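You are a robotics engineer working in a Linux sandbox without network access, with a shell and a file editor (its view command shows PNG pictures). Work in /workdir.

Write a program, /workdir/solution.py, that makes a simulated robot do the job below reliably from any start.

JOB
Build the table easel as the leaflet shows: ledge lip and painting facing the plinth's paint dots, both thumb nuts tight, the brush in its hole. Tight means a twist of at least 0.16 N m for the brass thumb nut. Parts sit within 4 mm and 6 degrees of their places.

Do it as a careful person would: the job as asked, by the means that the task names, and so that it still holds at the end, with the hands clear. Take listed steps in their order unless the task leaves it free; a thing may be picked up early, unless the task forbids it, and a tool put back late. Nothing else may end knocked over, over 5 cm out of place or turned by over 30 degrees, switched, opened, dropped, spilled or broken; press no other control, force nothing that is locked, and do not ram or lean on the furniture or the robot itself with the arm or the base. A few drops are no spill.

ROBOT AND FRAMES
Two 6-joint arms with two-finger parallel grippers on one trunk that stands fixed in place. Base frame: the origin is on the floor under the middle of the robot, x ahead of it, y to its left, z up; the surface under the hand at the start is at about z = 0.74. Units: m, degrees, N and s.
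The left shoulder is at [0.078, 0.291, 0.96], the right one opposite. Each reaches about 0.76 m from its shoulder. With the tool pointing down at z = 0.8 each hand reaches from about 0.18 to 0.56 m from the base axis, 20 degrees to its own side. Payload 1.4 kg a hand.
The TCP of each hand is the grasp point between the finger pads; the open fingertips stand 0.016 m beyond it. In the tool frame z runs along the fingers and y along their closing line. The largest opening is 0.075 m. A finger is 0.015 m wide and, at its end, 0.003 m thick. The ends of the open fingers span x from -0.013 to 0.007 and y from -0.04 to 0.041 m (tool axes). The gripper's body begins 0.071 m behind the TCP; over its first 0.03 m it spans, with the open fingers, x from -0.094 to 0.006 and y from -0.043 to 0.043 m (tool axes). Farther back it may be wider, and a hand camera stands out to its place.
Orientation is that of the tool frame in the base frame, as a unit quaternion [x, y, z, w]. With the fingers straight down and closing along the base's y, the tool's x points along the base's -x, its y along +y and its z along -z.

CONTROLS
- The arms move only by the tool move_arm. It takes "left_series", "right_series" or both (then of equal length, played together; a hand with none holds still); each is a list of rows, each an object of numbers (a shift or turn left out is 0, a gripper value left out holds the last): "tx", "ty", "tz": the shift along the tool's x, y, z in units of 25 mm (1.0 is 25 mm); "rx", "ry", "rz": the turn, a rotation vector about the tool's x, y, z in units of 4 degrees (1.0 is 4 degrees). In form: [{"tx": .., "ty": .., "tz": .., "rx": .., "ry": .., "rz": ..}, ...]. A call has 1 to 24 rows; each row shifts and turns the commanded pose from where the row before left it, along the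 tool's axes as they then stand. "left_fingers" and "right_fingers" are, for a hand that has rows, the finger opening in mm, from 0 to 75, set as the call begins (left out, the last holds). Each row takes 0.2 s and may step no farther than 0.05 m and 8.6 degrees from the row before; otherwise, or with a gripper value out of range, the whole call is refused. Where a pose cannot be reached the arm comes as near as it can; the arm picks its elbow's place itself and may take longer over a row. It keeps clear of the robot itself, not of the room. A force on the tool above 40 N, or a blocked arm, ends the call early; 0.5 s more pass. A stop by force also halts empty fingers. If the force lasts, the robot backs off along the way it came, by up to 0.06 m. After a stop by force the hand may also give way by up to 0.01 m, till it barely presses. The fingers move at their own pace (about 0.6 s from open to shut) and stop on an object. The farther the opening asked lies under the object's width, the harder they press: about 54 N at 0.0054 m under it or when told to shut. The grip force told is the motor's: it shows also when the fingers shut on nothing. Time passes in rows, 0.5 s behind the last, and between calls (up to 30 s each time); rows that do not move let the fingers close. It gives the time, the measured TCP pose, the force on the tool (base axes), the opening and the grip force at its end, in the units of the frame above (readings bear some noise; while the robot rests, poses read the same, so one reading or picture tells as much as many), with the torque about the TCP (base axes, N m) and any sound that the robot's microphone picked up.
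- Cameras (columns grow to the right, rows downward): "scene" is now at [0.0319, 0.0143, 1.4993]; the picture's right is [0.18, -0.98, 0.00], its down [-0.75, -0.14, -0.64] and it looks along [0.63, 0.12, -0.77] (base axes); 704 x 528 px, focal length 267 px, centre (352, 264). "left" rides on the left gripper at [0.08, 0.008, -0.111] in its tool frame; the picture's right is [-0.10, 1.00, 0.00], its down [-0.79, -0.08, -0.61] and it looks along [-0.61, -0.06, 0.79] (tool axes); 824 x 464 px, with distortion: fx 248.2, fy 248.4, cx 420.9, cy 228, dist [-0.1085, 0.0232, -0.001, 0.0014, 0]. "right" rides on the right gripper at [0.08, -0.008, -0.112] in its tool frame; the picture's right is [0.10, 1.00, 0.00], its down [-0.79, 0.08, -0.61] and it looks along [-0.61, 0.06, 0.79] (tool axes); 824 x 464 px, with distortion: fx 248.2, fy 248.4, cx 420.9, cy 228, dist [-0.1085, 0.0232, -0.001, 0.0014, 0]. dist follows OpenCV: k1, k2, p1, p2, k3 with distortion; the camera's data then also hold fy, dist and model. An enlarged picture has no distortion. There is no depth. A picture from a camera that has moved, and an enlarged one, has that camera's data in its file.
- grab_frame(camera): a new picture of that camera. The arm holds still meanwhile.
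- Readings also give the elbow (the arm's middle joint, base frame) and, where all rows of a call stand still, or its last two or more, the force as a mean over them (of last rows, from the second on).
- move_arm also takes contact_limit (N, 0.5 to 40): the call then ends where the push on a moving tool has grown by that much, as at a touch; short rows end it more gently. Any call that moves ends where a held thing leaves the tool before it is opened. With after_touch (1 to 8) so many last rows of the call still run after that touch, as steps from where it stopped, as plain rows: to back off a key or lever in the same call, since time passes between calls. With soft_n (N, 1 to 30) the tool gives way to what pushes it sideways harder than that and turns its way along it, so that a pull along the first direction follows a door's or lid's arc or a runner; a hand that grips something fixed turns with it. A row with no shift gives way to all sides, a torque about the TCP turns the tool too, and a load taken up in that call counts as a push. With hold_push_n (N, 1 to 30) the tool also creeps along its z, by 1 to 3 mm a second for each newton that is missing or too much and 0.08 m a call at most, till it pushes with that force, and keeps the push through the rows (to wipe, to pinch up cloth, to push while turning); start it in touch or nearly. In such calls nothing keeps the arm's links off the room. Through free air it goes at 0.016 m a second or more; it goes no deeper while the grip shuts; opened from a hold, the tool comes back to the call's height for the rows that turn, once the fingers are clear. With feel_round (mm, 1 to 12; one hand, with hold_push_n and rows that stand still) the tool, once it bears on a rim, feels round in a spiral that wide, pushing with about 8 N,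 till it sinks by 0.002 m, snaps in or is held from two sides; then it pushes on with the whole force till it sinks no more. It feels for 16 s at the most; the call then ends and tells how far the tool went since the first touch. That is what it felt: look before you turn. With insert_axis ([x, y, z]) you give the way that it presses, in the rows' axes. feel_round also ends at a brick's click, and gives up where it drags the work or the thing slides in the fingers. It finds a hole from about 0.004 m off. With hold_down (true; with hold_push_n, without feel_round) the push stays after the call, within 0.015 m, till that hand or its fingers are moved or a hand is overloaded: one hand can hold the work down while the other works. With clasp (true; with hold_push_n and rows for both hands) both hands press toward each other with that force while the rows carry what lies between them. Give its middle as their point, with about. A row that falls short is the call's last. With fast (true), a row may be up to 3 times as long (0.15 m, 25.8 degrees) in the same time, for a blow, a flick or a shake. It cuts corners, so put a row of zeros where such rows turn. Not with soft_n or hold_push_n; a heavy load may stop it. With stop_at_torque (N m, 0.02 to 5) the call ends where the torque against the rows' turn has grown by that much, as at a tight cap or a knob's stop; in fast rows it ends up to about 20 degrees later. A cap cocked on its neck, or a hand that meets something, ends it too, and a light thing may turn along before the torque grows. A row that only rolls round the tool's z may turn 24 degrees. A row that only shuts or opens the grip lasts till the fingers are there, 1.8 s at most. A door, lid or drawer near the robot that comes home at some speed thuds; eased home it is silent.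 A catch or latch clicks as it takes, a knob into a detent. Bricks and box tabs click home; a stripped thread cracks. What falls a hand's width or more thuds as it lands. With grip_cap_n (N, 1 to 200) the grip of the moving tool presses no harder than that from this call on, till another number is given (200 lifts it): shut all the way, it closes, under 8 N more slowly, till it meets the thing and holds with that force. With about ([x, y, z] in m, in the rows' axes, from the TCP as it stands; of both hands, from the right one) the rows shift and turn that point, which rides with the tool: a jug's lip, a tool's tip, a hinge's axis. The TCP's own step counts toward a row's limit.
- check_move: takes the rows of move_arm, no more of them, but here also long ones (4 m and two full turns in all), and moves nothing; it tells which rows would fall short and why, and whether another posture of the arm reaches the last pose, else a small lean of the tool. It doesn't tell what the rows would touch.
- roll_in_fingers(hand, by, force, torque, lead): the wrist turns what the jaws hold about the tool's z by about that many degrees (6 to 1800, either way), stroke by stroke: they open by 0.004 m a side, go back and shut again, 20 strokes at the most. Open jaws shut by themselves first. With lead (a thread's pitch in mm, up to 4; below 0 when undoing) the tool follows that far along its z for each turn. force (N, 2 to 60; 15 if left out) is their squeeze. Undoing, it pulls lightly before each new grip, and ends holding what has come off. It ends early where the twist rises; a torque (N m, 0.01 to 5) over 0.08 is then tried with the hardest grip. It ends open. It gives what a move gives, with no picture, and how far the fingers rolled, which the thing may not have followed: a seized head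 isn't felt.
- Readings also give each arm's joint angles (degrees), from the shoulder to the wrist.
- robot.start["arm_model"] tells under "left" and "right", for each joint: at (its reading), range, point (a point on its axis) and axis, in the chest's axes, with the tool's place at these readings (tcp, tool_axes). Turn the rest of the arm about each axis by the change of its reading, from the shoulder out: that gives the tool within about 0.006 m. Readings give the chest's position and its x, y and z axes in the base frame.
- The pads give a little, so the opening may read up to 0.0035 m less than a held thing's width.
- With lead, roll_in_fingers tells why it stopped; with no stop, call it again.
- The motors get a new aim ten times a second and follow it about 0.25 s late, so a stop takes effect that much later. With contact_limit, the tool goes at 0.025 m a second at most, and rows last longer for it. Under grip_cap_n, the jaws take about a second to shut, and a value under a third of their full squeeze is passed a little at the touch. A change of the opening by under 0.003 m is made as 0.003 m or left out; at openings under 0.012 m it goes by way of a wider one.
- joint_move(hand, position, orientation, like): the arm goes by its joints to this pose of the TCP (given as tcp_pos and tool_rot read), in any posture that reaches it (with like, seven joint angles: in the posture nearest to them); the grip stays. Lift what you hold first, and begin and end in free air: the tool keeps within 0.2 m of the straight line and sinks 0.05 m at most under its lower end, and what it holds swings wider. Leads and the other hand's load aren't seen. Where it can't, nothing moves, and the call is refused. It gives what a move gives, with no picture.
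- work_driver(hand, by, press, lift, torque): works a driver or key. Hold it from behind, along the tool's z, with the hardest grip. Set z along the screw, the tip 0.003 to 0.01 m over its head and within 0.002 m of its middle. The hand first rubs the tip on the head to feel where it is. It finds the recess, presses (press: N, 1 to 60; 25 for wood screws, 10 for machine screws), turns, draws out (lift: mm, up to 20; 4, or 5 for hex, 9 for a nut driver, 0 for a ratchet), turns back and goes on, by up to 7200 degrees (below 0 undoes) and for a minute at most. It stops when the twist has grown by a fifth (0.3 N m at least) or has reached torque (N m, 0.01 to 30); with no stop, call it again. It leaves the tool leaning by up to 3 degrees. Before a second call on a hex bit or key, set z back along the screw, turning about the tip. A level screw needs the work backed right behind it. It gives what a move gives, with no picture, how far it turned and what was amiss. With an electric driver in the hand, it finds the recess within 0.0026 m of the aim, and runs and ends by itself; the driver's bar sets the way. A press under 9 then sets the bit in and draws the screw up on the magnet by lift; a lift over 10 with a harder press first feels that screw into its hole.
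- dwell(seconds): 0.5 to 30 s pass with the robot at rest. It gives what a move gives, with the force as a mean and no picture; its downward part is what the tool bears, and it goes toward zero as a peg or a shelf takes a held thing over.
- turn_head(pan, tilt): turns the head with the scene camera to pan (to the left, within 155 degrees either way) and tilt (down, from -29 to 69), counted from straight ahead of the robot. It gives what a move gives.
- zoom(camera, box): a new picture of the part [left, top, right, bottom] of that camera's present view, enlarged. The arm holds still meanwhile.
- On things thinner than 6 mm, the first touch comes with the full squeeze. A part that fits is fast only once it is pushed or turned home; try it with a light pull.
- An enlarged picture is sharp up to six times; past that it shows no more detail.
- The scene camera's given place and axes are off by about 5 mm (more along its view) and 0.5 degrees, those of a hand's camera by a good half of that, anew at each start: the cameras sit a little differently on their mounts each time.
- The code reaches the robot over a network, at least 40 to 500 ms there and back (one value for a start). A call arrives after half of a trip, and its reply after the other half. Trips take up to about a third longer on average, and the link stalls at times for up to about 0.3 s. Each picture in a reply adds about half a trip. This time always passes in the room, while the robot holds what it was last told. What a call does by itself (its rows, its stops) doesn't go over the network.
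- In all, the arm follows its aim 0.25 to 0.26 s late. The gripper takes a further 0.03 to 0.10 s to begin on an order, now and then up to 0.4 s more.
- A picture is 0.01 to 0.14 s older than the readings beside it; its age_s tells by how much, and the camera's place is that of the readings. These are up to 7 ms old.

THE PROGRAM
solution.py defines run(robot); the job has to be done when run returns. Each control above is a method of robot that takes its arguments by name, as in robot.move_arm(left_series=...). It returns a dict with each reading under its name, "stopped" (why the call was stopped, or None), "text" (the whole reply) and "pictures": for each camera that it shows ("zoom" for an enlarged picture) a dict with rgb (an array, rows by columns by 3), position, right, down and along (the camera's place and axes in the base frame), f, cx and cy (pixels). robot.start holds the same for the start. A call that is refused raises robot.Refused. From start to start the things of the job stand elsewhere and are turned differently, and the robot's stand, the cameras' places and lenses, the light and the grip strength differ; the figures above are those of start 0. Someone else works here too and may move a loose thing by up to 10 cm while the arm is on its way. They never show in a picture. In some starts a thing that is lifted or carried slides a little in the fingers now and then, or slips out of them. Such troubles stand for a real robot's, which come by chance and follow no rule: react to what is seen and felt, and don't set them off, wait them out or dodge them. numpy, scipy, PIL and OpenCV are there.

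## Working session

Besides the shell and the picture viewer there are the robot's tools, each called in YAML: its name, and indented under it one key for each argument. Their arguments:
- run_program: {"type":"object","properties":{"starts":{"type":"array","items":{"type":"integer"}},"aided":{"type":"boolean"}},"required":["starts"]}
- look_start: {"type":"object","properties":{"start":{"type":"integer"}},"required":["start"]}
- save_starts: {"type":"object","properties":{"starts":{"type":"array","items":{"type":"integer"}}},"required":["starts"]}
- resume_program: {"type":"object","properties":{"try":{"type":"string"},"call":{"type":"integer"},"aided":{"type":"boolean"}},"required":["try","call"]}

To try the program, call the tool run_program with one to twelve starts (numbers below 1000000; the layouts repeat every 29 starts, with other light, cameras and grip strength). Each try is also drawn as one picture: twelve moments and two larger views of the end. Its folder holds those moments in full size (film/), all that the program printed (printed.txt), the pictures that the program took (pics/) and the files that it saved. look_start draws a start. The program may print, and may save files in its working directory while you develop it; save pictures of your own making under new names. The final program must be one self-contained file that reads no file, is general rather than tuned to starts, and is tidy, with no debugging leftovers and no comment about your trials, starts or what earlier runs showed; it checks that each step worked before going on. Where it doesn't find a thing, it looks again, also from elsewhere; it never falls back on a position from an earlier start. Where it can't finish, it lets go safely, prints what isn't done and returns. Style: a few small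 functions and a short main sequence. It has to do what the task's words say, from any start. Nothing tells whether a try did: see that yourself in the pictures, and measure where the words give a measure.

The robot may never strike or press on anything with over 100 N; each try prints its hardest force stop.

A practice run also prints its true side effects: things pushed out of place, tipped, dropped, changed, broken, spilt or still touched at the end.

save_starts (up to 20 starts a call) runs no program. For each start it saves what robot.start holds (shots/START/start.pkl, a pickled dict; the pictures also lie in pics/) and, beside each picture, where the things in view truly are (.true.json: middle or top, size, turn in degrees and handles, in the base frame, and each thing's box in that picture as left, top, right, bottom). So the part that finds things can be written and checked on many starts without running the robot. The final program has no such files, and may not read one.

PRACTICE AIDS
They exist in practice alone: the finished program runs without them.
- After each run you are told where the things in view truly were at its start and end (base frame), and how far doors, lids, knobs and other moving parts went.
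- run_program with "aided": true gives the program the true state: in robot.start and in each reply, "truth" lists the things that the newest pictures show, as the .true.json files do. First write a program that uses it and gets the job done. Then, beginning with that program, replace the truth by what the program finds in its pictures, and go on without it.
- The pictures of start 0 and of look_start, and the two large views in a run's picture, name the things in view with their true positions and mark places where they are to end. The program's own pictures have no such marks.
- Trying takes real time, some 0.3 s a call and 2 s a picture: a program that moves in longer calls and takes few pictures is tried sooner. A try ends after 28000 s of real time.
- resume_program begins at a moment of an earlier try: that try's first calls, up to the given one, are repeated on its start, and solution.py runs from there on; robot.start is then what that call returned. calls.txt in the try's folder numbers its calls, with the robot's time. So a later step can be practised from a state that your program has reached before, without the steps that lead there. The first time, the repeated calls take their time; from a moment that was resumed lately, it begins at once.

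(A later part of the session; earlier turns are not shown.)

```bash
cd /workdir; cat src/e_arm.py src/g_bench.py
```

```text
# ---------------------------------------------------------------- arms

LIMITS = np.array([[-148, -88, 2, -88, 2, -118], [80, 118, 175, 88, 178, 118]], float)  # the first keeps off the trunk
UPPER_ARM, FOREARM, WRIST, HAND = 264.0, np.array([-60.0, 0, 245]), 74.0, np.array([44, 0, 166.4])
STIFFNESS = np.array([80, 80, 80, 10, 10, 10]) * 1000 * np.radians(1) ** 2
LAG = np.array([0.35, 0.65, 0.6, 0.6, 0.3, 0.35])  # how far friction holds a moving joint behind its aim
ROW_UNITS = np.array([25] * 3 + [4] * 3)
WRIST_SHIFT = np.array([[4.2, 0, -0.77], [0, 2.9, 0], [0, -0.77, 0]])  # what the arm makes up for a degree's wrist error


def frames(side, q):
    """Upper arm, forearm, wrist and tool at joint angles q, seen from the shoulder."""
    upper = turn('z', side * q[..., 0]) @ shift(20) @ turn('y', q[..., 1])
    fore = upper @ shift(z=UPPER_ARM) @ turn('y', q[..., 2])
    wrist = fore @ shift(*FOREARM) @ turn('y', q[..., 3])
    hand = wrist @ shift(z=WRIST) @ turn('x', side * (q[..., 4] - 90)) @ turn('z', side * q[..., 5])
    return [upper, fore, wrist, hand @ shift(*HAND)]


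def joint_angles(side, T):
    """The joint angles for tool poses T, seen from the shoulder. Out of reach, the elbow's angle is too small."""
    x, y, z = np.moveaxis(T[..., :3, 3] - T[..., :3, :3] @ HAND, -1, 0)
    azimuth, fore, bend = np.arctan2(y, x), norm(FOREARM), np.arctan2(-FOREARM[0], FOREARM[2])
    M = turn('z', -np.degrees(azimuth)) @ T
    pitch = np.arctan2(M[..., 0, 2], M[..., 2, 2]) % (2 * np.pi)
    r, z = np.hypot(x, y) - 20 - WRIST * np.sin(pitch), z - WRIST * np.cos(pitch)
    stretch = (r * r + z * z - UPPER_ARM ** 2 - fore ** 2) / (2 * UPPER_ARM * fore)
    elbow = np.arccos(np.clip(stretch, -1, 1))
    shoulder = np.arctan2(r, z) - np.arctan2(fore * np.sin(elbow), UPPER_ARM + fore * np.cos(elbow))
    swing, roll = -np.arcsin(np.clip(M[..., 1, 2], -1, 1)), np.arctan2(M[..., 1, 0], M[..., 1, 1])
    return np.degrees(np.stack([side * azimuth, shoulder, elbow + bend, pitch - shoulder - elbow - bend,
                                side * swing + np.pi / 2, side * roll], -1))


def margin(q):
    """How many degrees the joints keep from their ends, and the arm from being stretched out or folded up."""
    elbow = np.minimum(q[..., 2] - 28, 158 - q[..., 2] - 0.45 * q[..., 3])
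    return np.minimum(np.minimum(q - LIMITS[0], LIMITS[1] - q).min(-1), elbow)


def weight_on_joints(q):
    upper, fore, hand = np.moveaxis(np.sin(np.radians(np.cumsum(q[..., 1:4], -1) - [0, 14, 0])), -1, 0)
    wrist = hand * (0.08 + 0.065 * np.sin(np.radians(q[..., 4])))
    return np.stack([0 * wrist, wrist + 0.45 * fore + 0.87 * upper, wrist + 0.45 * fore, wrist, 0 * wrist, 0 * wrist], -1)


def joint_response(side, q):
    """How many degrees the joints turn for each mm that the tool is shifted, damped near the stretched arm."""
    upper, fore, wrist, tool = frames(side, q)
    hinges = np.stack([upper * 0 + UP, upper, fore, wrist] + [tool @ shift(*-HAND)] * 2, -3)
    axes = np.stack([side * hinges[..., 0, :3, 2], upper[..., :3, 1], fore[..., :3, 1], wrist[..., :3, 1],
                     side * wrist[..., :3, 0], side * tool[..., :3, 2]], -2)
    moves = np.concatenate([np.cross(axes, tool[..., None, :3, 3] - hinges[..., :3, 3]) / 1000, axes], -1)
    return np.degrees(np.linalg.solve(moves @ np.swapaxes(moves, -1, -2) + 0.018 ** 2 * np.eye(6), moves[..., :3])) / 1000


def camera_pose(picture):
    axes = np.transpose([picture['right'], picture['down'], picture['along']])
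    return pose(np.multiply(picture['position'], 1000), Rotation.from_matrix(axes))


class Arm:
    """An arm whose true pose differs from its readings by errors that the belief learns."""

    def __init__(self, robot, name):
        self.robot, self.name, self.side = robot, name, 1 if name == 'right' else -1
        self.shoulder, self.slots = shift(60, -300 * self.side, 960), belief.claim(24)
        self.reply, self.held, self.opening = robot.start, None, 75
        self.droop = self.free_droop = np.zeros(6)
        self.aim = self.reading()
        self.q = joint_angles(self.side, self.aim)
        self.mount = inv(self.shoulder @ self.aim) @ camera_pose(robot.start['pictures'][name])
        self.camera = Thing(name)
        self.forget()

    def forget(self):
        shoulder, joints, sag, offset, passing = [2] * 3 + [0.6] * 3, [0.4] * 3 + [4, 2, 2.5], [0.7] * 3, [2] * 3, [0.12] * 6
        belief.fade(self.slots, 0, np.diag(np.square(shoulder + joints + sag + offset + passing)))
        self.camera.put(self.pose() @ self.mount, [2.5, 2.5, 4, 0.3, 0.3, 0.3], self)

    def reading(self):
        place, quaternion = self.reply[self.name + '_tcp_pos'], self.reply[self.name + '_tool_rot']
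        return inv(self.shoulder) @ pose(np.multiply(place, 1000), Rotation.from_quat(quaternion))

    def width(self):
        return self.reply[self.name + '_width'] * 1000

    def torque(self):
        """The twist about the vertical with which the tool is held back when it turns clockwise."""
        return self.reply[self.name + '_moment'][2]

    def _errors(self, q, state=None):
        """The shoulder's true pose, the errors of the joints, and the shift of the tool that is part of them."""
        e = (belief.x if state is None else state)[..., self.slots]
        sag = weight_on_joints(q) * e[..., [12, 12, 13, 14, 14, 14]]
        offset = e[..., 9:12] @ WRIST_SHIFT * [1, self.side, 1] + e[..., 15:18]
        bent = (joint_response(self.side, q) @ offset[..., None])[..., 0]
        return self.shoulder @ twist(e[..., :6]), e[..., 6:12] + e[..., 18:] + sag + bent, offset

    def links(self, q, state=None):
        shoulder, offsets, _ = self._errors(q, state)
        return [shoulder @ T for T in frames(self.side, q + offsets)]

    def pose(self, state=None):
        return self.links(self.q, state)[-1]

    def solve(self, T):
        """The joint readings at which the tool truly stands at T, and their margin."""
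        shoulder, _, offset = self._errors(self.q)
        wanted, back = np.reshape(inv(shoulder) @ T, (-1, 4, 4)), shift(*-offset)
        plain = joint_angles(self.side, back @ wanted)
        q = plain - belief.x[self.slots[6:12]]
        room, left = margin(q), np.flatnonzero(margin(q) > -12)
        for _ in range(8):
            true = q[left] + self._errors(q[left])[1]
            got = frames(self.side, true)[-1]
            miss = norm((got - wanted[left])[:, :3] * [100, 100, 100, 1], axis=(1, 2))
            room[left] = np.minimum(np.minimum(margin(q[left]), margin(true)), 30 - 20 * miss)
            q[left] += np.clip(plain[left] - joint_angles(self.side, back @ got), -8, 8)
            left = left[(miss > 0.3) & (margin(q[left]) > -8)]
            if not len(left):
                break
        return q.reshape(T.shape[:-2] + (6,)), room.reshape(T.shape[:-2])

    def bodies(self, q, opening=None):
        """The arm's shapes with their poses at joint readings q, without what it holds."""
        opening = self.opening if opening is None else opening
        return list(zip(LINKS + [hand_shape(round(opening))], self.links(q)))

    def note(self, reply):
        self.reply = reply
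        q = joint_angles(self.side, self.reading())
        keep = np.exp(-norm(q - self.q) / 40)
        belief.fade(self.slots[18:], keep, np.eye(6) * 0.12 ** 2 * (1 - keep ** 2))
        self.q = q

    def call(self, aim, rows, **options):
        self.note(self.robot.move_arm(**{self.name + '_series': rows}, **options))
        stop = self.reply['stopped']
        if not stop and norm((self.reading() - aim)[:3, 3]) > 15:
            stop = next((key for key in self.reply if 'out of reach' in key or 'leant' in key), None)
        self.aim, self.droop = (self.reading(), np.zeros(6)) if stop else (aim, self.droop)
        if stop and 'torque grew' not in stop:
            raise (Trouble if self.reply['stopped'] else NoWay)(f'the {self.name} arm stopped: {stop}')

    def bends(self, path):
        """How many degrees the joints' errors change from step to step. They follow at about one degree a row."""
        return abs(np.diff(self._errors(path)[1], axis=0)).max(1)

    def send(self, path, **options):
        """Aims the joints at each entry of path in turn."""
        aims, tools = [self.aim], frames(self.side, path)[-1]
        tools[:, :3, :3] = twist(self.droop)[:3, :3] @ tools[:, :3, :3]
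        for aim, bend in zip(shift(*self.droop[:3]) @ tools, self.bends(np.vstack([self.q, path]))):
            move = untwist(inv(aims[-1]) @ aim)
            aims.extend(between(aims[-1], aim, int(max(norm(move[:3]) / 48, norm(move[3:]) / 8.3, bend)) + 1))
        for part in np.array_split(aims[1:], (len(aims) + 22) // 24):
            reached, rows = self.aim, []
            for aim in part:
                row = (untwist(inv(reached) @ aim) / ROW_UNITS).round(2)
                reached = reached @ twist(row * ROW_UNITS)
                rows.append(dict(zip(('tx', 'ty', 'tz', 'rx', 'ry', 'rz'), row.tolist())))
            self.call(reached, rows, **options)
            if self.reply['stopped']:
                break

    def trace(self, path, force=(0, 0, 0), tip=UP, **options):
        """Goes through the joint angles, aiming ahead by the friction and by the force that the tip is to exert."""
        tips = (frames(self.side, path[:, None] + np.eye(7, 6, -1) * 0.01)[-1] @ tip)[..., :3, 3]
        give = ((tips[:, 1:] - tips[:, :1]) / 0.01 * np.reshape(force, (-1, 1, 3))).sum(-1) / STIFFNESS
        aims = path + give + LAG * np.tanh(np.diff(np.vstack([self.q, path]), axis=0) / 0.08)
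        self.send(np.vstack([aims, aims[-1]]), **options)

    def follow(self, corners, step=36, **options):
        """Goes by straight lines in the joints, at most step mm a row, easing in and out."""
        corners = np.vstack([self.q, corners])
        fine = np.vstack([np.linspace(a, b, 200 // len(corners) + 2) for a, b in zip(corners, corners[1:])])
        tools = frames(self.side, fine)[-1]
        moves = untwist(inv(tools[:-1]) @ tools[1:])
        rows = np.max([norm(moves[:, :3], axis=1) / step, norm(moves[:, 3:], axis=1) / 7, self.bends(fine) / 0.85], 0)
        way = np.r_[0, np.cumsum(rows)]
        pace = np.r_[0.5, np.ones(int(way[-1])), 0.5]
        marks = np.cumsum(pace) / pace.sum() * way[-1]
        self.trace(np.transpose([np.interp(marks, way, joint) for joint in fine.T]), **options)

    def joints(self, poses):
        q, room = self.solve(poses)
        if room.min() < -2:
            raise Trouble(f'out of reach of the {self.name} arm')
        return q

    def line(self, T, step=15, **options):
        """Goes straight to T."""
        self.follow(self.joints(between(self.pose(), T, 8)), step, **options)

    def travel(self, corners, step):
        """Goes through free air, and learns how far the arm comes to rest from its aim."""
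        self.follow(corners, step)
        lack = (frames(self.side, corners[-1])[-1] - self.reading())[:3, 3]
        self.droop = self.free_droop = np.r_[np.clip(self.droop[:3] + 0.4 * lack, -10, 10), 0, 0, 0]

    def settle(self, T, within=0.9, weights=(1, 1, 0.3), tip=UP):
        """Comes down on T afresh till friction leaves the tip, a pose in the tool, close to its place."""
        def miss():
            return norm(((self.pose() - T) @ tip)[:3, 3] * weights)

        before, most = self.droop, np.repeat([7, 1.5], 3)
        for _ in range(5):
            if miss() < within:
                break
            self.trace(self.joints(shift(z=np.array([5.0, 10, 8, 5, 2, 0])) @ T))
            got = self.pose()
            lack = np.r_[(T - got)[:3, 3], untwist(T @ inv(got))[3:]]
            self.droop = np.clip(self.droop + 0.6 * lack, self.free_droop - most, self.free_droop + most)
            if norm(lack[:3]) > 14 or norm(lack[3:]) > 2.2:
                break
        if miss() > within + 4:  # something is in the way
            self.droop = before

    def relax(self):
        """Stops pushing on whatever the tool touches."""
        self.trace(self.q[None])

    def fingers(self, opening, force=200.0):
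        self.call(self.aim, [{}], grip_cap_n=force, **{self.name + '_fingers': float(opening)})
        self.opening = max(opening, self.width())

    def grips(self, width):
        return abs(self.width() - width) < 4


# ---------------------------------------------------------------- looking

PARTS = ['canvas', 'brush', 'clamp bar', 'ledge', 'rail', 'upright', 'upright', 'spacer', 'spacer', 'nut', 'nut']
PARK = {'left': shift(280, 480, 1120) @ pointing(35, 65)[0], 'right': shift(300, -360, 1120) @ pointing(-10, 65)[0]}
NUDGED = np.array([1.0, 1.0, 0, 0, 0, 0.4])
WHOLE_TABLE = (480, 50)


def flat(T, height):
    return shift(T[0, 3], T[1, 3], height) @ turn('z', yaw(T))


class Bench:
    """The robot, the things before it, and the ways of looking at them."""

    def __init__(self, robot):
        self.robot, self.arms = robot, [Arm(robot, 'left'), Arm(robot, 'right')]
        self.lenses = {name: Lens(picture) for name, picture in robot.start['pictures'].items()}
        self.head = Thing('scene').put(camera_pose(robot.start['pictures']['scene']), [5, 5, 8, 0.5, 0.5, 0.5])
        self.plinth, self.room, self.parts = Thing('plinth'), Thing('room'), [Thing(kind) for kind in PARTS]
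        self.things = [self.plinth, Thing('deck').put(UP, np.zeros(6))] + self.parts

    def other(self, arm):
        return self.arms[arm is self.arms[0]]

    def bodies(self, *but):
        """The shapes and poses of all that is known, but for the given things and arms."""
        things = [(t.shape, t.pose()) for t in self.things if t.known and t not in but]
        return things + [body for arm in self.arms if arm not in but for body in arm.bodies(arm.q)]

    def screens(self, thing):
        """What may hide the thing from a camera, each with a margin."""
        return [(shape, T, 12 if shape in LINKS else 1 if shape in SHAPES.values() else 2.5)
                for shape, T in self.bodies(thing) if shape is not SHAPES['room']]

    def look(self, camera, *things, points=None):
        """A new picture, enlarged to show the things or the points."""
        if things:
            points = np.vstack([apply(thing.pose(), thing.shape.points) for thing in things])
        if points is None:
            picture = self.robot.grab_frame(camera=camera.kind)['pictures'][camera.kind]
        else:
            box = self.lenses[camera.kind].box(apply(inv(camera.pose()), points))
            picture = self.robot.zoom(camera=camera.kind, box=box)['pictures']['zoom']
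        return View(picture, camera)

    def observe(self, thing, view, enough=0.5, tries=2):
        """Corrects the belief by where the thing shows in the view. Only the plinth calibrates the robot.
        Gives the score of the sighting, or 0."""
        robot = np.concatenate([self.head.slots] + [np.r_[arm.slots[:18], arm.camera.slots] for arm in self.arms])
        expected, H = belief.predict(view.camera, thing)
        doubt, screens, best = H @ belief.P @ H.T + spread([0.3] * 6), self.screens(thing), (0,)
        for _ in range(tries):
            best = max(best, sighting(view, thing, expected, doubt, screens), key=lambda seen: seen[0])
            if best[0] > enough + 0.25:
                break
        fixed = [] if thing is self.plinth else robot
        return best[0] * (best[0] > enough and belief.update(view.camera, thing, *best[1:], fixed))

    def see(self, thing, camera):
        return self.observe(thing, self.look(camera, thing))

    def go(self, arm, q):
        arm.travel(route(arm, q, self.bodies(arm, arm.held)), 24 if arm.held else 36)

    def park(self, *arms):
        for arm in arms:
            q = arm.solve(PARK[arm.name])[0]
            if abs(q - arm.q).max() > 8:
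                self.go(arm, q)

    def tiles(self):
        return [self.look(self.head, points=box((170, 790), (y - 240, y + 240), [TABLE + 20]))
                for y in (-340, -80, 180, 460)]

    def reconsider(self, thing, view, enough):
        """Searches afresh around the thing's place. Tells whether it matches well enough there in some pose."""
        reach = norm(thing.shape.high - thing.shape.low) / 2 + 20
        return search(thing, [view], thing.pose()[:3, 3], reach, self.screens(thing), enough) > enough

    def find(self, thing, views, middle=WHOLE_TABLE, reach=620):
        """Searches the views for the thing, and makes sure of each likely place by an enlarged picture."""
        screens = self.screens(thing)
        for _ in range(3):
            score = search(thing, views, middle, reach, screens, 0.5)
            if score <= 0.5:
                break
            around = apply(thing.pose(), thing.shape.corners)[:, None] + box((-20, 20), (-20, 20), [0])
            if self.reconsider(thing, self.look(views[0].camera, points=around.reshape(-1, 3)), 0.62) or score > 0.78:
                return True
            screens.append((thing.shape, thing.pose(), 1))
            thing.lose()
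        return False

    def lookouts(self, last):
        """Ever more pictures, each with the middle and reach of what it shows: near the last place first."""
        for arm in self.arms:
            if norm(arm.pose()[:3, 3] - last) < 130 and not arm.held:
                yield [self.look(arm.camera)], last, 130
        self.park(*self.arms)
        yield [self.look(self.head, points=box((-150, 150), (-150, 150), [0]) + [*last[:2], TABLE + 20])], last, 170
        yield self.tiles(), WHOLE_TABLE, 620
        regions = box((360, 600), self.plinth.pose()[1, 3] + np.array([-440, -220, 0, 220, 440]), [TABLE + 18])
        for middle in sorted(regions, key=lambda middle: norm(middle - last)):
            arm = self.arms[int(middle[1] < 0)]
            self.park(self.other(arm))
            if not arm.held and self.watch(arm, middle + box(*[np.linspace(-110, 110, 5)] * 2, [0]), steep=0.95):
                yield [self.look(arm.camera)], middle, 200

    def locate(self, thing):
        """Looks for a thing that is not where it was thought to be."""
        for views, middle, reach in self.lookouts(thing.pose()[:3, 3]):
            if self.find(thing, views, middle, reach):
                return thing
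        raise Trouble(f'the {thing.kind} was not found')

    def mind_plinth(self):
        """Checks where the plinth stands, since it is loose on the table."""
        self.plinth.loosen(NUDGED)
        if not self.see(self.plinth, self.head):
            self.park(*self.arms)
            self.plinth.loosen(6 * NUDGED)
            if not self.see(self.plinth, self.head):
                self.locate(self.plinth)

    def mind_board(self, camera, angle):
        """Checks how far the canvas has turned its board, by about that angle, and the parts that lie on it."""
        for board in [t for t in self.things if t.kind == 'bar board']:
            before = board.pose()
            board.put(before @ turn('z', angle), [4, 4, 0, 0, 0, abs(angle)])
            for eye in (camera, self.head):
                self.observe(board, self.look(eye), 0.5, 5)
            for thing in self.parts:
                below = apply(inv(before) @ flat(thing.pose(), TABLE + 4), np.zeros((1, 3)))
                if not thing.parent and board.shape.distance(below) < 0:
                    thing.base = board.pose() @ inv(before) @ thing.base

    def survey(self):
        """Finds the plinth, the parts and what else stands on the table."""
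        self.park(*self.arms)
        views = self.tiles()
        if not self.find(self.plinth, views):
            self.locate(self.plinth)
        self.plinth.put(flat(self.plinth.pose(), TABLE + 26), [20, 20, 0, 0, 0, 3])
        self.see(self.plinth, self.head)
        self.things.append(self.room.put(flat(self.plinth.pose(), TABLE), np.zeros(6)))
        belief.table_front = self.plinth.pose()[0, 3] - 235
        whole, (canvas, brush, *others) = self.look(self.head), self.parts
        self.find(canvas, views)
        self.find(brush, views)
        for kind, anchor, sigma in (('bar board', canvas, (4, 4, 2)), ('upright board', brush, (4, 4, 5)),
                                    ('leaflet', self.plinth, (25, 40, 8))):
            if anchor.known:
                T = flat(anchor.pose(), TABLE) @ shift(295 * (kind == 'leaflet'))
                T[:3, :3] = (anchor if anchor is canvas else self.plinth).pose()[:3, :3]
                self.things.append(Thing(kind).put(flat(T, TABLE), [*sigma[:2], 0, 0, 0, sigma[2]]))
                self.observe(self.things[-1], whole, 0.45, 4)
        for thing in others:
            self.find(thing, views)

    def viewpoints(self, arm, points, bodies):
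        """Joint angles from which the hand's camera faces the points, its place there, and the share of them it sees."""
        azimuth, slope, far, roll, up, aside = rng.uniform([0, 105, 170, 0, 14, -25], [360, 170, 450, 360, 28, 25], (40000, 6)).T
        cameras = (shift(*points.mean(0)) @ turn('z', azimuth) @ turn('y', slope) @ shift(z=-far)
                   @ turn('z', roll) @ turn('x', -up) @ turn('y', aside))
        q, room = arm.solve(cameras @ inv(arm.mount))
        usable = []
        for rows in np.array_split(np.flatnonzero(room > 8), 20):
            if len(usable) < 100:
                usable.extend(rows[clearance(arm.bodies(q[rows]), bodies, 50.0) > 45])
        q, cameras, lens = q[usable], cameras[usable], self.lenses[arm.name]
        pixels = lens.pixels(apply(inv(cameras), points))
        seen = lens.holds(pixels, 10) & (pixels[..., 1] < 0.42 * lens.size[1])
        for shape, T in bodies:
            for i, point in enumerate(apply(inv(T), points)):
                seen[:, i] &= ~shape.hides(point, apply(inv(T), cameras[:, :3, 3]), 8 * (shape in LINKS))
        return q, cameras[:, :3, 3], seen.mean(1)

    def watch(self, arm, points, across=None, coming=(), steep=0.6):
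        """Brings the free hand to where it sees the points, if possible across the line of sight of another eye.
        It keeps away from bodies that are still coming."""
        q, eyes, share = self.viewpoints(arm, points, self.bodies(arm) + list(coming))
        rays = eyes - points.mean(0)
        far = norm(rays, axis=1)
        costs = -3 * share / (share.max(initial=0) + 0.01) + far / 500 + abs(q - arm.q).max(1) / 300 + abs(rays[:, 2] / far - steep)
        if across is not None:
            other = across - points.mean(0)
            costs += 1.5 * (rays @ other / far / norm(other)) ** 2
        for joints in q[np.argsort(costs)[:8]]:
            with contextlib.suppress(NoWay):
                self.go(arm, joints)
                return True
        return False

    def calibrate(self, arm):
        """Learns the arm's errors from pictures of the plinth, taken in postures far apart from each other."""
        self.mind_plinth()
        arm.forget()
        arm.fingers(75)
        q, _, share = self.viewpoints(arm, apply(self.plinth.pose(), level(square(0, 0, 50, 85), 3)), self.bodies(arm))
        q = q[(share >= min(np.median(share), 0.75)) & (q[:, 2] > 60)]
        chosen = list(q[np.argsort(abs(q[:, 5]))[:1]])
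        while len(chosen) < min(8, len(q)):
            chosen.append(q[norm((q[:, None] - chosen) * [1, 1, 1, 1, 1, 0.4], axis=-1).min(1).argmax()])
        good = 0
        for joints in sorted(chosen, key=lambda joints: joints[5]):
            with contextlib.suppress(NoWay):
                self.go(arm, joints)
                self.robot.dwell(seconds=3 if good < 2 else 0.5)
                good += self.observe(self.plinth, self.look(arm.camera), 0.55, 10) > 0
        self.park(arm)
        if good < 4 or not self.see(self.plinth, self.head):
            raise Trouble(f'the {arm.name} hand could not be calibrated')
```

```bash
cd /workdir; cat src/z_debug.py dev/e4.py dev/e9.py dev/h1.py dev/mock.py
```

```text
# ======== DEBUG ========
import pickle, time, os, sys, traceback
np.set_printoptions(precision=1, suppress=True, linewidth=200, formatter={'float_kind': lambda v: '%.1f' % v})
LOG = open('log.txt', 'w', buffering=1); ST = dict(calls=0, t=0, pics=0, truth=None, n=0)
def log(*a): print('[%d %.0fs]' % (ST['calls'], ST['t']), *a, file=LOG)
class Spy:
    def __init__(s, r): s.r = r; s.start = r.start; s.Refused = r.Refused
    def __getattr__(s, n):
        def f(**k):
            out = getattr(s.r, n)(**k); ST['calls'] += 1; ST['t'] = out.get('time_s', ST['t'])
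            if ST['t'] > ST.get('limit', 2400): raise TimeoutError
            if out.get('pictures'): ST['pic'] = list(out['pictures'].values())[0]; ST['truth'] = out.get('truth')
            odd = {a: b for a, b in out.items() if not a.startswith(('left_', 'right_', 'chest', 'head', 'left joints', 'right joints')) and a not in ('text', 'time_s', 'pictures', 'truth', 'stopped') and n == 'move_arm'}
            if odd or out.get('stopped'): log('   REPLY', n, str(out.get('stopped'))[:90], {a: b for a, b in odd.items() if not a.startswith('stopped')}, [(h, out[h + '_joint angles'], out[h + '_ft_force']) for h in ('left', 'right') if h + '_series' in k and 'torque grew' not in str(out.get('stopped'))])
            return out
        return f
_vi = View.__init__
def _v(self, picture, camera):
    _vi(self, picture, camera); self.im = picture['rgb'].copy(); ST['pics'] += 1; self.no = ST['pics']; self.pic = picture
View.__init__ = _v
_sg = sighting
def sighting(view, thing, T, cov, bodies):
    out = _sg(view, thing, T, cov, bodies); ST.setdefault('sg', []).append((out, view, T, bodies))
    if sys._getframe(2).f_code.co_name == 'score': log('    side %.2f' % out[0])
    return out
def _draw(view, thing, T, bodies, col):
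    e = thing.shape.edges[showing(thing.shape.edges, T)]; e = e[sight_test(view, view.camera, thing.shape, bodies)(T, e[:, 0])]
    for x, y in view.pixels(apply(T, e[:, 0])): cv2.circle(view.im, (int(x * 16), int(y * 16)), 12, col, -1, cv2.LINE_AA, 4)
    cv2.imwrite('v%03d.jpg' % view.no, view.im[..., ::-1])
def _data(view, thing, out, bodies):
    here = inv(view.camera.pose())
    with open('fits.pkl', 'ab') as f: pickle.dump((view.no, thing.kind, view.camera.kind, out, {k: v for k, v in view.pic.items() if k != 'rgb'}, view.camera.parent.q if view.camera.parent else None, thing.parent is not None and thing.parent is view.camera.parent, view.camera.pose(), thing.pose()), f)
_ob = Bench.observe
def _o(self, thing, view, *a, **k):
    ST['sg'] = []; before = thing.pose(); ok = _ob(self, thing, view, *a, **k)
    out, _, T, bodies = max(ST['sg'], key=lambda s: s[0][0]); d = untwist(inv(T) @ out[1])
    d = np.r_[before[:3, :3] @ d[:3], before[:3, :3] @ d[3:]]
    log('  obs', thing.kind, view.camera.kind, 'v%d' % view.no, 'OK' if ok else 'FAIL', '%.2f' % out[0], d, '->', thing.pose()[:3, 3])
    if not ok: _draw(view, thing, T, bodies, (0, 255, 255))
    _draw(view, thing, out[1], bodies, (255, 0, 255) if ok else (255, 0, 0)); _data(view, thing, out, bodies); return ok
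Bench.observe = _o
_se = search
def search(thing, views, centre, reach, bodies, *a, **k):
    ST['sg'] = []; sc = _se(thing, views, centre, reach, bodies, *a, **k)
    log('  search', thing.kind, views[0].camera.kind, 'v%d' % views[0].no, '%.2f' % sc, untwist(thing.pose()) if thing.known else None)
    if thing.known:
        for v in views: _draw(v, thing, inv(v.camera.pose()) @ thing.pose(), bodies, (255, 0, 255))
    return sc
_st = Arm.settle
def _s(self, T, *a, **k):
    c = ST['calls']; r = _st(self, T, *a, **k); log('  settle', ST['calls'] - c, (self.pose() - T)[:3, 3], untwist(inv(T) @ self.pose())[3:], 'droop', self.droop); return r
Arm.settle = _s
_tr = Arm.trace
def _t(self, path, force=(0, 0, 0), *a, **k):
    q0 = self.q
    try: return _tr(self, path, force, *a, **k)
    finally:
        with open('moves.pkl', 'ab') as f: pickle.dump(dict(call=ST['calls'], t=ST['t'], arm=self.name, q0=q0, path=np.float32(path[-4:]), aim=joint_angles(self.side, self.aim), q=self.q, droop=self.droop, force=np.abs(force).max(), held=self.held and self.held.kind, by=[f.name for f in traceback.extract_stack()[-4:-1]], ft=self.reply[self.name + '_ft_force'], stop=self.reply.get('stopped'), x=belief.x[self.slots]), f)
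Arm.trace = _t
_pr = Builder.press
def _p(self, arm, seat, *a, **k):
    r = _pr(self, arm, seat, *a, **k); t = arm.held
    log('  press', np.array(a[:3]), k, '->', self.off(t, seat), untwist(inv(self.goal(seat)) @ t.pose())[3:], arm.reply[arm.name + '_ft_force']); return r
Builder.press = _p
_ru = Builder.rub
def _r(self, arm, seat, *a, **k):
    _ru(self, arm, seat, *a, **k); t = arm.held
    log('  rub', np.array(a), '->', self.off(t, seat), untwist(inv(self.goal(seat)) @ t.pose())[3:], arm.reply[arm.name + '_ft_force'])
Builder.rub = _r
_in = Builder.inspect
def _i(self, t, seat):
    r = _in(self, t, seat); log('  inspect', t.kind, (r > 0).sum(), self.off(t, seat), untwist(inv(self.goal(seat)) @ t.pose())[3:]); return r
Builder.inspect = _i
def _wrap(cls, name, before=None, after=None):
    f = getattr(cls, name)
    def g(self, *a, **k):
        if before: before(self, *a, **k)
        r = f(self, *a, **k)
        if after: after(self, r, *a, **k)
        return r
    setattr(cls, name, g)
_wrap(Builder, 'choose', after=lambda s, r, t, seat=None, T=None, c=(): T is None and log('  choose', t.kind, t.pose()[:3, 3], None if seat is None else seat[1, 3], '%.1f' % r[0], r[1].name, 'tilt %d skew %d' % (180 - lean(GRASPS[t.kind].held[r[2]]), GRASPS[t.kind].skew[r[2]])))
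_wrap(Builder, 'pick', after=lambda s, r, t, *a, **k: log('PICKED', t.kind, r.name, 'w %.1f' % r.width(), untwist(inv(t.own()))[:3]))
_wrap(Builder, 'set_down', lambda s, a, *b, **k: ST.update(sd=a.held), lambda s, r, *a, **k: log('SETDOWN', ST['sd'].kind, untwist(ST['sd'].pose())))
_wrap(Builder, 'confirm', after=lambda s, r, a, t: log('SEATED', t.kind, t.own()[:3, 3], untwist(inv(t.seat) @ t.own())))
_wrap(Builder, 'watch', after=lambda s, r, a, *b, **k: log('  watch', a.name, r, a.camera.pose()[:3, 3]))
_wrap(Builder, 'plan_meeting', after=lambda s, r, a, b: log('MEETING', a.name, r[0][:3, 3], (r[0] @ inv(a.held.own()))[:3, 2] * 10, (r[0] @ r[1])[:3, 2] * 10, r[1][:3, 3], inv(a.held.own())[:3, 3]))
_wrap(Builder, 'hand_over', after=lambda s, r, a: log('HANDED', r.held.kind, r.name, 'w %.1f' % r.width(), untwist(inv(r.held.own()))[:3], 180 - lean(inv(r.held.own()))))
_wrap(Builder, 'check_side', lambda s, a: ST.update(sg=[]), lambda s, r, a: log('SIDE', a.held.kind, 'tilt %d' % (180 - lean(inv(a.held.own())))))
_wrap(Builder, 'plan_strokes', after=lambda s, r, c: log('STROKES', r[0].name, r[1], r[2][[0, -1]]))
_wrap(Builder, 'stroke', lambda s, a, g, h, rd: ST.update(n=len(rd), e=(a.pose() - g(h[0])[0])[:3, 3]), lambda s, r, a, g, h, rd: log('  stroke', r, ST['e'], (a.pose() - g(h[0])[0])[:3, 3], ' '.join('%.2f' % v for v in rd[ST['n']:])))
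_wrap(Builder, 'calibrate', after=lambda s, r, a: log('CAL', a.name, belief.x[a.slots][:18], s.plinth.pose()[:3, 3]))
_wrap(Builder, 'draw_plinth', after=lambda s, r: log('PLINTH', untwist(s.plinth.pose())))
_at = Builder.attempt
def _a(self, step, *a, **k):
    ST['step'] = ST.get('step', -1) + 1
    if ST['step'] < ST.get('skip', 0): return
    if ST['step'] > ST.get('last', 99): return
    if ST['step']: save(self, 's%d' % ST['step'])
    log('STEP', ST['step'], step.__name__, [x for x in a if not isinstance(x, Arm)], 'cpu %d' % time.process_time())
    return _at(self, step, *a, **k)
Builder.attempt = _a
def _ti(self, *a):
    Exception.__init__(self, *a); log('TROUBLE', *a, [f.name for f in traceback.extract_stack()[-7:-1] if f.name not in ('g', '_a')]); ST.setdefault('troubles', []).append(str(a[0])[:50])
Trouble.__init__ = _ti
def main(robot, state=None, last=99):
    global Builder
    robot = Spy(robot); ST['last'] = last
    if state:
        b = restore(Builder, robot, state); ST['skip'] = int(state.split('/s')[-1].split('.')[0]); Builder = lambda robot: b
    try: _run(robot)
    except TimeoutError: print('TIMEOUT at step', ST['step'])
    except Exception: log(traceback.format_exc()); print('EXC')
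    log('END cpu %d' % time.process_time()); print(len(ST.get('troubles', [])), 'troubles')
_run = run
def save(bench, name):
    th = lambda t: None if t is None else t.name if isinstance(t, Arm) else bench.things.index(t)
    S = dict(x=belief.x, P=belief.P, things=[(t.kind, t.slots, t.base, th(t.parent), {k: v for k, v in vars(t).items() if k not in ('kind', 'slots', 'base', 'parent', 'shape')}) for t in bench.things], head=(bench.head.slots, bench.head.base), lenses={k: vars(v) for k, v in bench.lenses.items()},
             arms=[{**{k: v for k, v in vars(a).items() if k not in ('robot', 'camera', 'held')}, 'cam': (a.camera.slots, a.camera.base), 'held': th(a.held)} for a in bench.arms], calls=ST['calls'],
             extra={k: v for k, v in vars(bench).items() if isinstance(v, (np.ndarray, float, int))}, fast=[th(t) for t in bench.fast])
    pickle.dump(S, open(name + '.state', 'wb')); log('SAVED', name) if name[0] != 's' else 0
def restore(cls, robot, path):
    S = pickle.load(open(path, 'rb')); b = cls.__new__(cls); b.robot = robot; belief.x, belief.P = S['x'], S['P']; ST['calls'] = S['calls']; vars(b).update(S['extra'])
    def mk(kind, slots, base, parent=None):
        t = Thing.__new__(Thing); t.kind, t.shape, t.slots, t.base, t.parent = kind, SHAPES.get(kind), slots, base, parent; t.seat = None; t.fallen = False; t.tried = {'left': 0, 'right': 0}; return t
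    b.things = [mk(*t[:3]) for t in S['things']]; b.head = mk('scene', *S['head']); b.arms = []; b.lenses = {}
    for k, v in S['lenses'].items(): b.lenses[k] = Lens.__new__(Lens); vars(b.lenses[k]).update(v)
    for d in S['arms']:
        a = Arm.__new__(Arm); vars(a).update(d); a.robot = robot; a.camera = mk(a.name, *d['cam'], a); a.held = None if d['held'] is None else b.things[d['held']]; b.arms.append(a)
    for t, d in zip(b.things, S['things']): t.parent = None if d[3] is None else b.arms[d[3] == 'right'] if isinstance(d[3], str) else b.things[d[3]]; vars(t).update(d[4])
    b.plinth, b.parts = b.things[0], b.things[2:2 + len(PARTS)]
    b.room = next(t for t in b.things if t.kind == 'room'); belief.table_front = b.room.pose()[0, 3] - 235; b.fast = [b.things[i] for i in S['fast']]
    return b
_tv = Arm.travel
def _drop(self, corners, step):
    dice = ST.setdefault('dice', np.random.default_rng(int(abs(self.robot.start['left_tcp_pos'][1]) * 1e4) + int(self.robot.start['pictures']['scene']['rgb'].sum()) % 1000))
    done = ST.setdefault('drops', [])
    if 'truth' in self.robot.start and self.held and self.held.kind not in done and dice.random() < DROPS.get(self.held.kind, 0):
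        done.append(self.held.kind); path = np.vstack([self.q, corners]); fine = np.vstack([np.linspace(a, b, int(abs(a - b).max()) + 2) for a, b in zip(path, path[1:])])
        n = max(2, int(len(fine) * dice.random())); self.follow(fine[1:n:max(1, n // 12)], step)
        log('DROP', self.held.kind, untwist(self.held.pose())); o = self.opening; self.fingers(min(75, self.width() + 8)); self.robot.dwell(seconds=1)
        if self.held.kind == 'never': self.fingers(0)
        raise Trouble('dropped on purpose')
    return _tv(self, corners, step)
Arm.travel = _drop
DROPS = {'upright': 0.2, 'spacer': 0.25, 'ledge': 0.4, 'clamp bar': 0.45, 'rail': 0.45, 'nut': 0.7, 'brush': 0.6}
def run(robot): main(robot)
def run(robot):
    robot = Spy(robot); job = Builder(robot); DROPS.clear()
    def turn_over(kind):
        thing = min((t for t in job.parts if t.kind == kind and t.known), key=lambda t: job.choose(t)[0])
        arm = job.pick(thing)
        thing.put(thing.pose() @ OVERTURNED[kind][0], IN_HAND, arm)
        _cg = job.check_grip; job.check_grip = lambda a: None
        _ob2 = job.observe
        def ob(t, view, *a, **k):
            if t is not thing: return _ob2(t, view, *a, **k)
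            t.base = t.own() @ inv(OVERTURNED[kind][0]); belief.x[t.slots] = 0
            r = _ob2(t, view, *a, **k)
            t.base = t.own() @ OVERTURNED[kind][0]; belief.x[t.slots] = 0
            return r
        job.observe = ob; job.check_grip = _cg
        try: job.set_down(arm)
        finally: del job.observe, job.check_grip
        thing.fallen = True; ST['last thing'] = thing; log('FLIPPED on purpose')
    def right():
        thing = ST['last thing']
        if not thing.known: job.locate(thing)
        job.set_down(job.pick(thing)); log('RIGHTED')
        job.set_down(job.pick(thing))
    def pass_upright():
        thing = min((t for t in job.parts if t.kind == 'upright' and t.known), key=lambda t: job.choose(t)[0])
        job.set_down(job.hand_over(job.pick(thing)))
    try:
        for step in [(job.survey,), (job.calibrate, job.arms[0]), (job.calibrate, job.arms[1]), (turn_over, 'nut'), (right,), (turn_over, 'clamp bar'), (right,), (pass_upright,), (job.clear_away,)]:
            try: job.attempt(*step, tries=3)
            except Trouble as e: print('failed', step[0].__name__, e)
    except TimeoutError: print('TIMEOUT')
    except Exception: log(traceback.format_exc()); print('EXC')
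    print(len(ST.get('troubles', [])), 'troubles')
ST['limit'] = 900
from st import *
for run,n,kind in [('043_start145',12,'nut'),('043_start159',12,'nut'),('043_start150',10,'clamp bar'),('043_start148',10,'clamp bar'),('043_start156',6,'upright')]:
    b=state(run,n)
    for rep in range(3):
      if kind=='upright': arm=b.arms[1]
      else:
        th=next(t for t in b.parts if t.kind==kind and t.seat is None)
        arm=b.arms[rep%2];G=GRASPS[kind];g=rng.choice(np.flatnonzero(G.undercut==0))
        for a in b.arms: a.held=None
        arm.held=th.put(arm.pose()@inv(G.held[g])@OVERTURNED[kind][0],np.ones(6),arm)
      t=time.process_time()
      try:
        P,H=b.plan_meeting(arm,b.other(arm));print(run,kind,arm.name,P[:3,3],'giver z',(P@inv(arm.held.own()))[:3,2]*10,'taker z',(P@H)[:3,2]*10,'tilt',180-lean(H),H[:3,3],arm.joints(P@inv(arm.held.own())),b.other(arm).joints(P@H),'%.1fs'%(time.process_time()-t))
      except Trouble as e: print(run,kind,e)
from p1 import *
import off,traceback
class Mock:
    class Refused(Exception): pass
    def __init__(s,S): s.start=S;s.t=0;s.w={'left':75,'right':75};s.turned=0
    def move_arm(s,**k):
        name='left' if 'left_series' in k else 'right';arm=s.job.arms[name=='right'];T=arm.aim;rows=k[name+'_series'];assert 0<len(rows)<=24
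        y0=yaw(T@turn('y',180))
        for r in rows: T=T@twist(np.array([r.get(a,0) for a in ('tx','ty','tz','rx','ry','rz')])*([25]*3+[4]*3))
        s.t+=.2*len(rows)+.9;q=joint_angles(arm.side,T);q=q-LAG*np.tanh((q-arm.q)/2)*0;T=arm.shoulder@T
        f=k.get(name+'_fingers')
        if f==0 and sys._getframe(3).f_code.co_name!='fetch':
            t=min([t for t in s.job.parts if t.known],key=lambda t:t.shape.distance(apply(inv(t.pose()),(T@shift(z=8))[None,:3,3]))[0]);f=GRASPS[t.kind].width
        if f is not None: s.w[name]=f
        if s.w[name]==28 and not arm.held: s.turned+=(y0-yaw(T@turn('y',180))+90)%360-90
        return {'stopped':None,name+'_joint angles':list(np.insert(q,2,0)),name+'_tcp_pos':T[:3,3]/1000,name+'_tool_rot':Rotation.from_matrix(T[:3,:3]).as_quat(),name+'_width':s.w[name]/1000,name+'_grip_force':0,name+'_moment':[0,0,.06+max(0,s.turned-600)*.0075]}
off.LAG[:]=0;off.STIFFNESS[:]=1e9
class B(Builder):
    def look(s,*a,**k): return None
    def observe(s,*a,**k): return 0.9
    def calibrate(s,a): belief.x[a.slots[9]]=float(os.environ.get('O4',0))
    def locate(s,t):
        if not hasattr(t,'real'): t.real=shift(450,s.plinth.pose()[1,3]-170,750)
        s.out('?'+t.kind);return t.put(t.real,np.zeros(6))
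    def survey(s):
        s.park(*s.arms);belief.table_front=[T for k,T in s.W if k=='plinth'][0][0,3]-235
        for k,T in s.W:
            t=next((t for t in [s.plinth,s.room]+s.parts if t.kind==k and not t.known),None) or Thing(k)
            if k!='deck': t.put(T,np.zeros(6));t.real=T
            if t not in s.things and k!='deck': s.things.append(t)
    def out(s,x): s.line+=' '+x
    def pick(s,t,seat=None,d=True):
        c,a,g=s.choose(t,seat);s.out('%s:%s%.1f'%(t.kind[:2],a.name[0].upper(),c));return super().pick(t,seat)
    def set_down(s,a,*b,**k):
        t=a.held;super().set_down(a,*b,**k);t.real=t.pose();s.out('down(%d,%d)'%tuple(t.pose()[:2,3]))
    def fetch(s,t):
        a=[x.aim for x in s.arms];r=off.Arm.line;L=[]
        def ln(self,T,*a,**k): L.append((self.pose()[:3,3],T[:3,3]));return r(self,T,*a,**k)
        off.Arm.line=ln
        try: super().fetch(t)
        finally:
            off.Arm.line=r
            if len(L)>1: d=L[-2][1]-L[-2][0];t.real=shift(*d[:2]*(1-8/norm(d)))@t.real;s.out('fetch(%d,%d)'%tuple(d[:2]))
    def watch(s,*a,**k):
        r=super().watch(*a,**k)
        if not r: s.out('NOWATCH')
        return r
    def plan_strokes(s,c):
        r=super().plan_strokes(c);s.robot.turned=0;s.out('[%s %d %d]'%(r[0].name[0],r[1],np.ptp(r[2])));return r
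    def attempt(s,step,*a,tries=7):
        def st(*a):
            try: return step(*a)
            except Trouble as e: s.out('<%s>'%e);raise
        return super().attempt(st,*a,tries=4)
for n in map(int,sys.argv[1:]):
    S,W=layout(n);belief.__init__();r=Mock(S);t0=time.process_time()
    def mk(robot):
        j=r.job=B(robot);j.W=W;j.line='';return j
    off.Builder=mk
    try: off.run(r)
    except Exception: traceback.print_exc()
    print(n,[T for k,T in W if k=='plinth'][0][:2,3],r.job.line,'| %ds cpu %d'%(r.t,time.process_time()-t0),flush=True)
```

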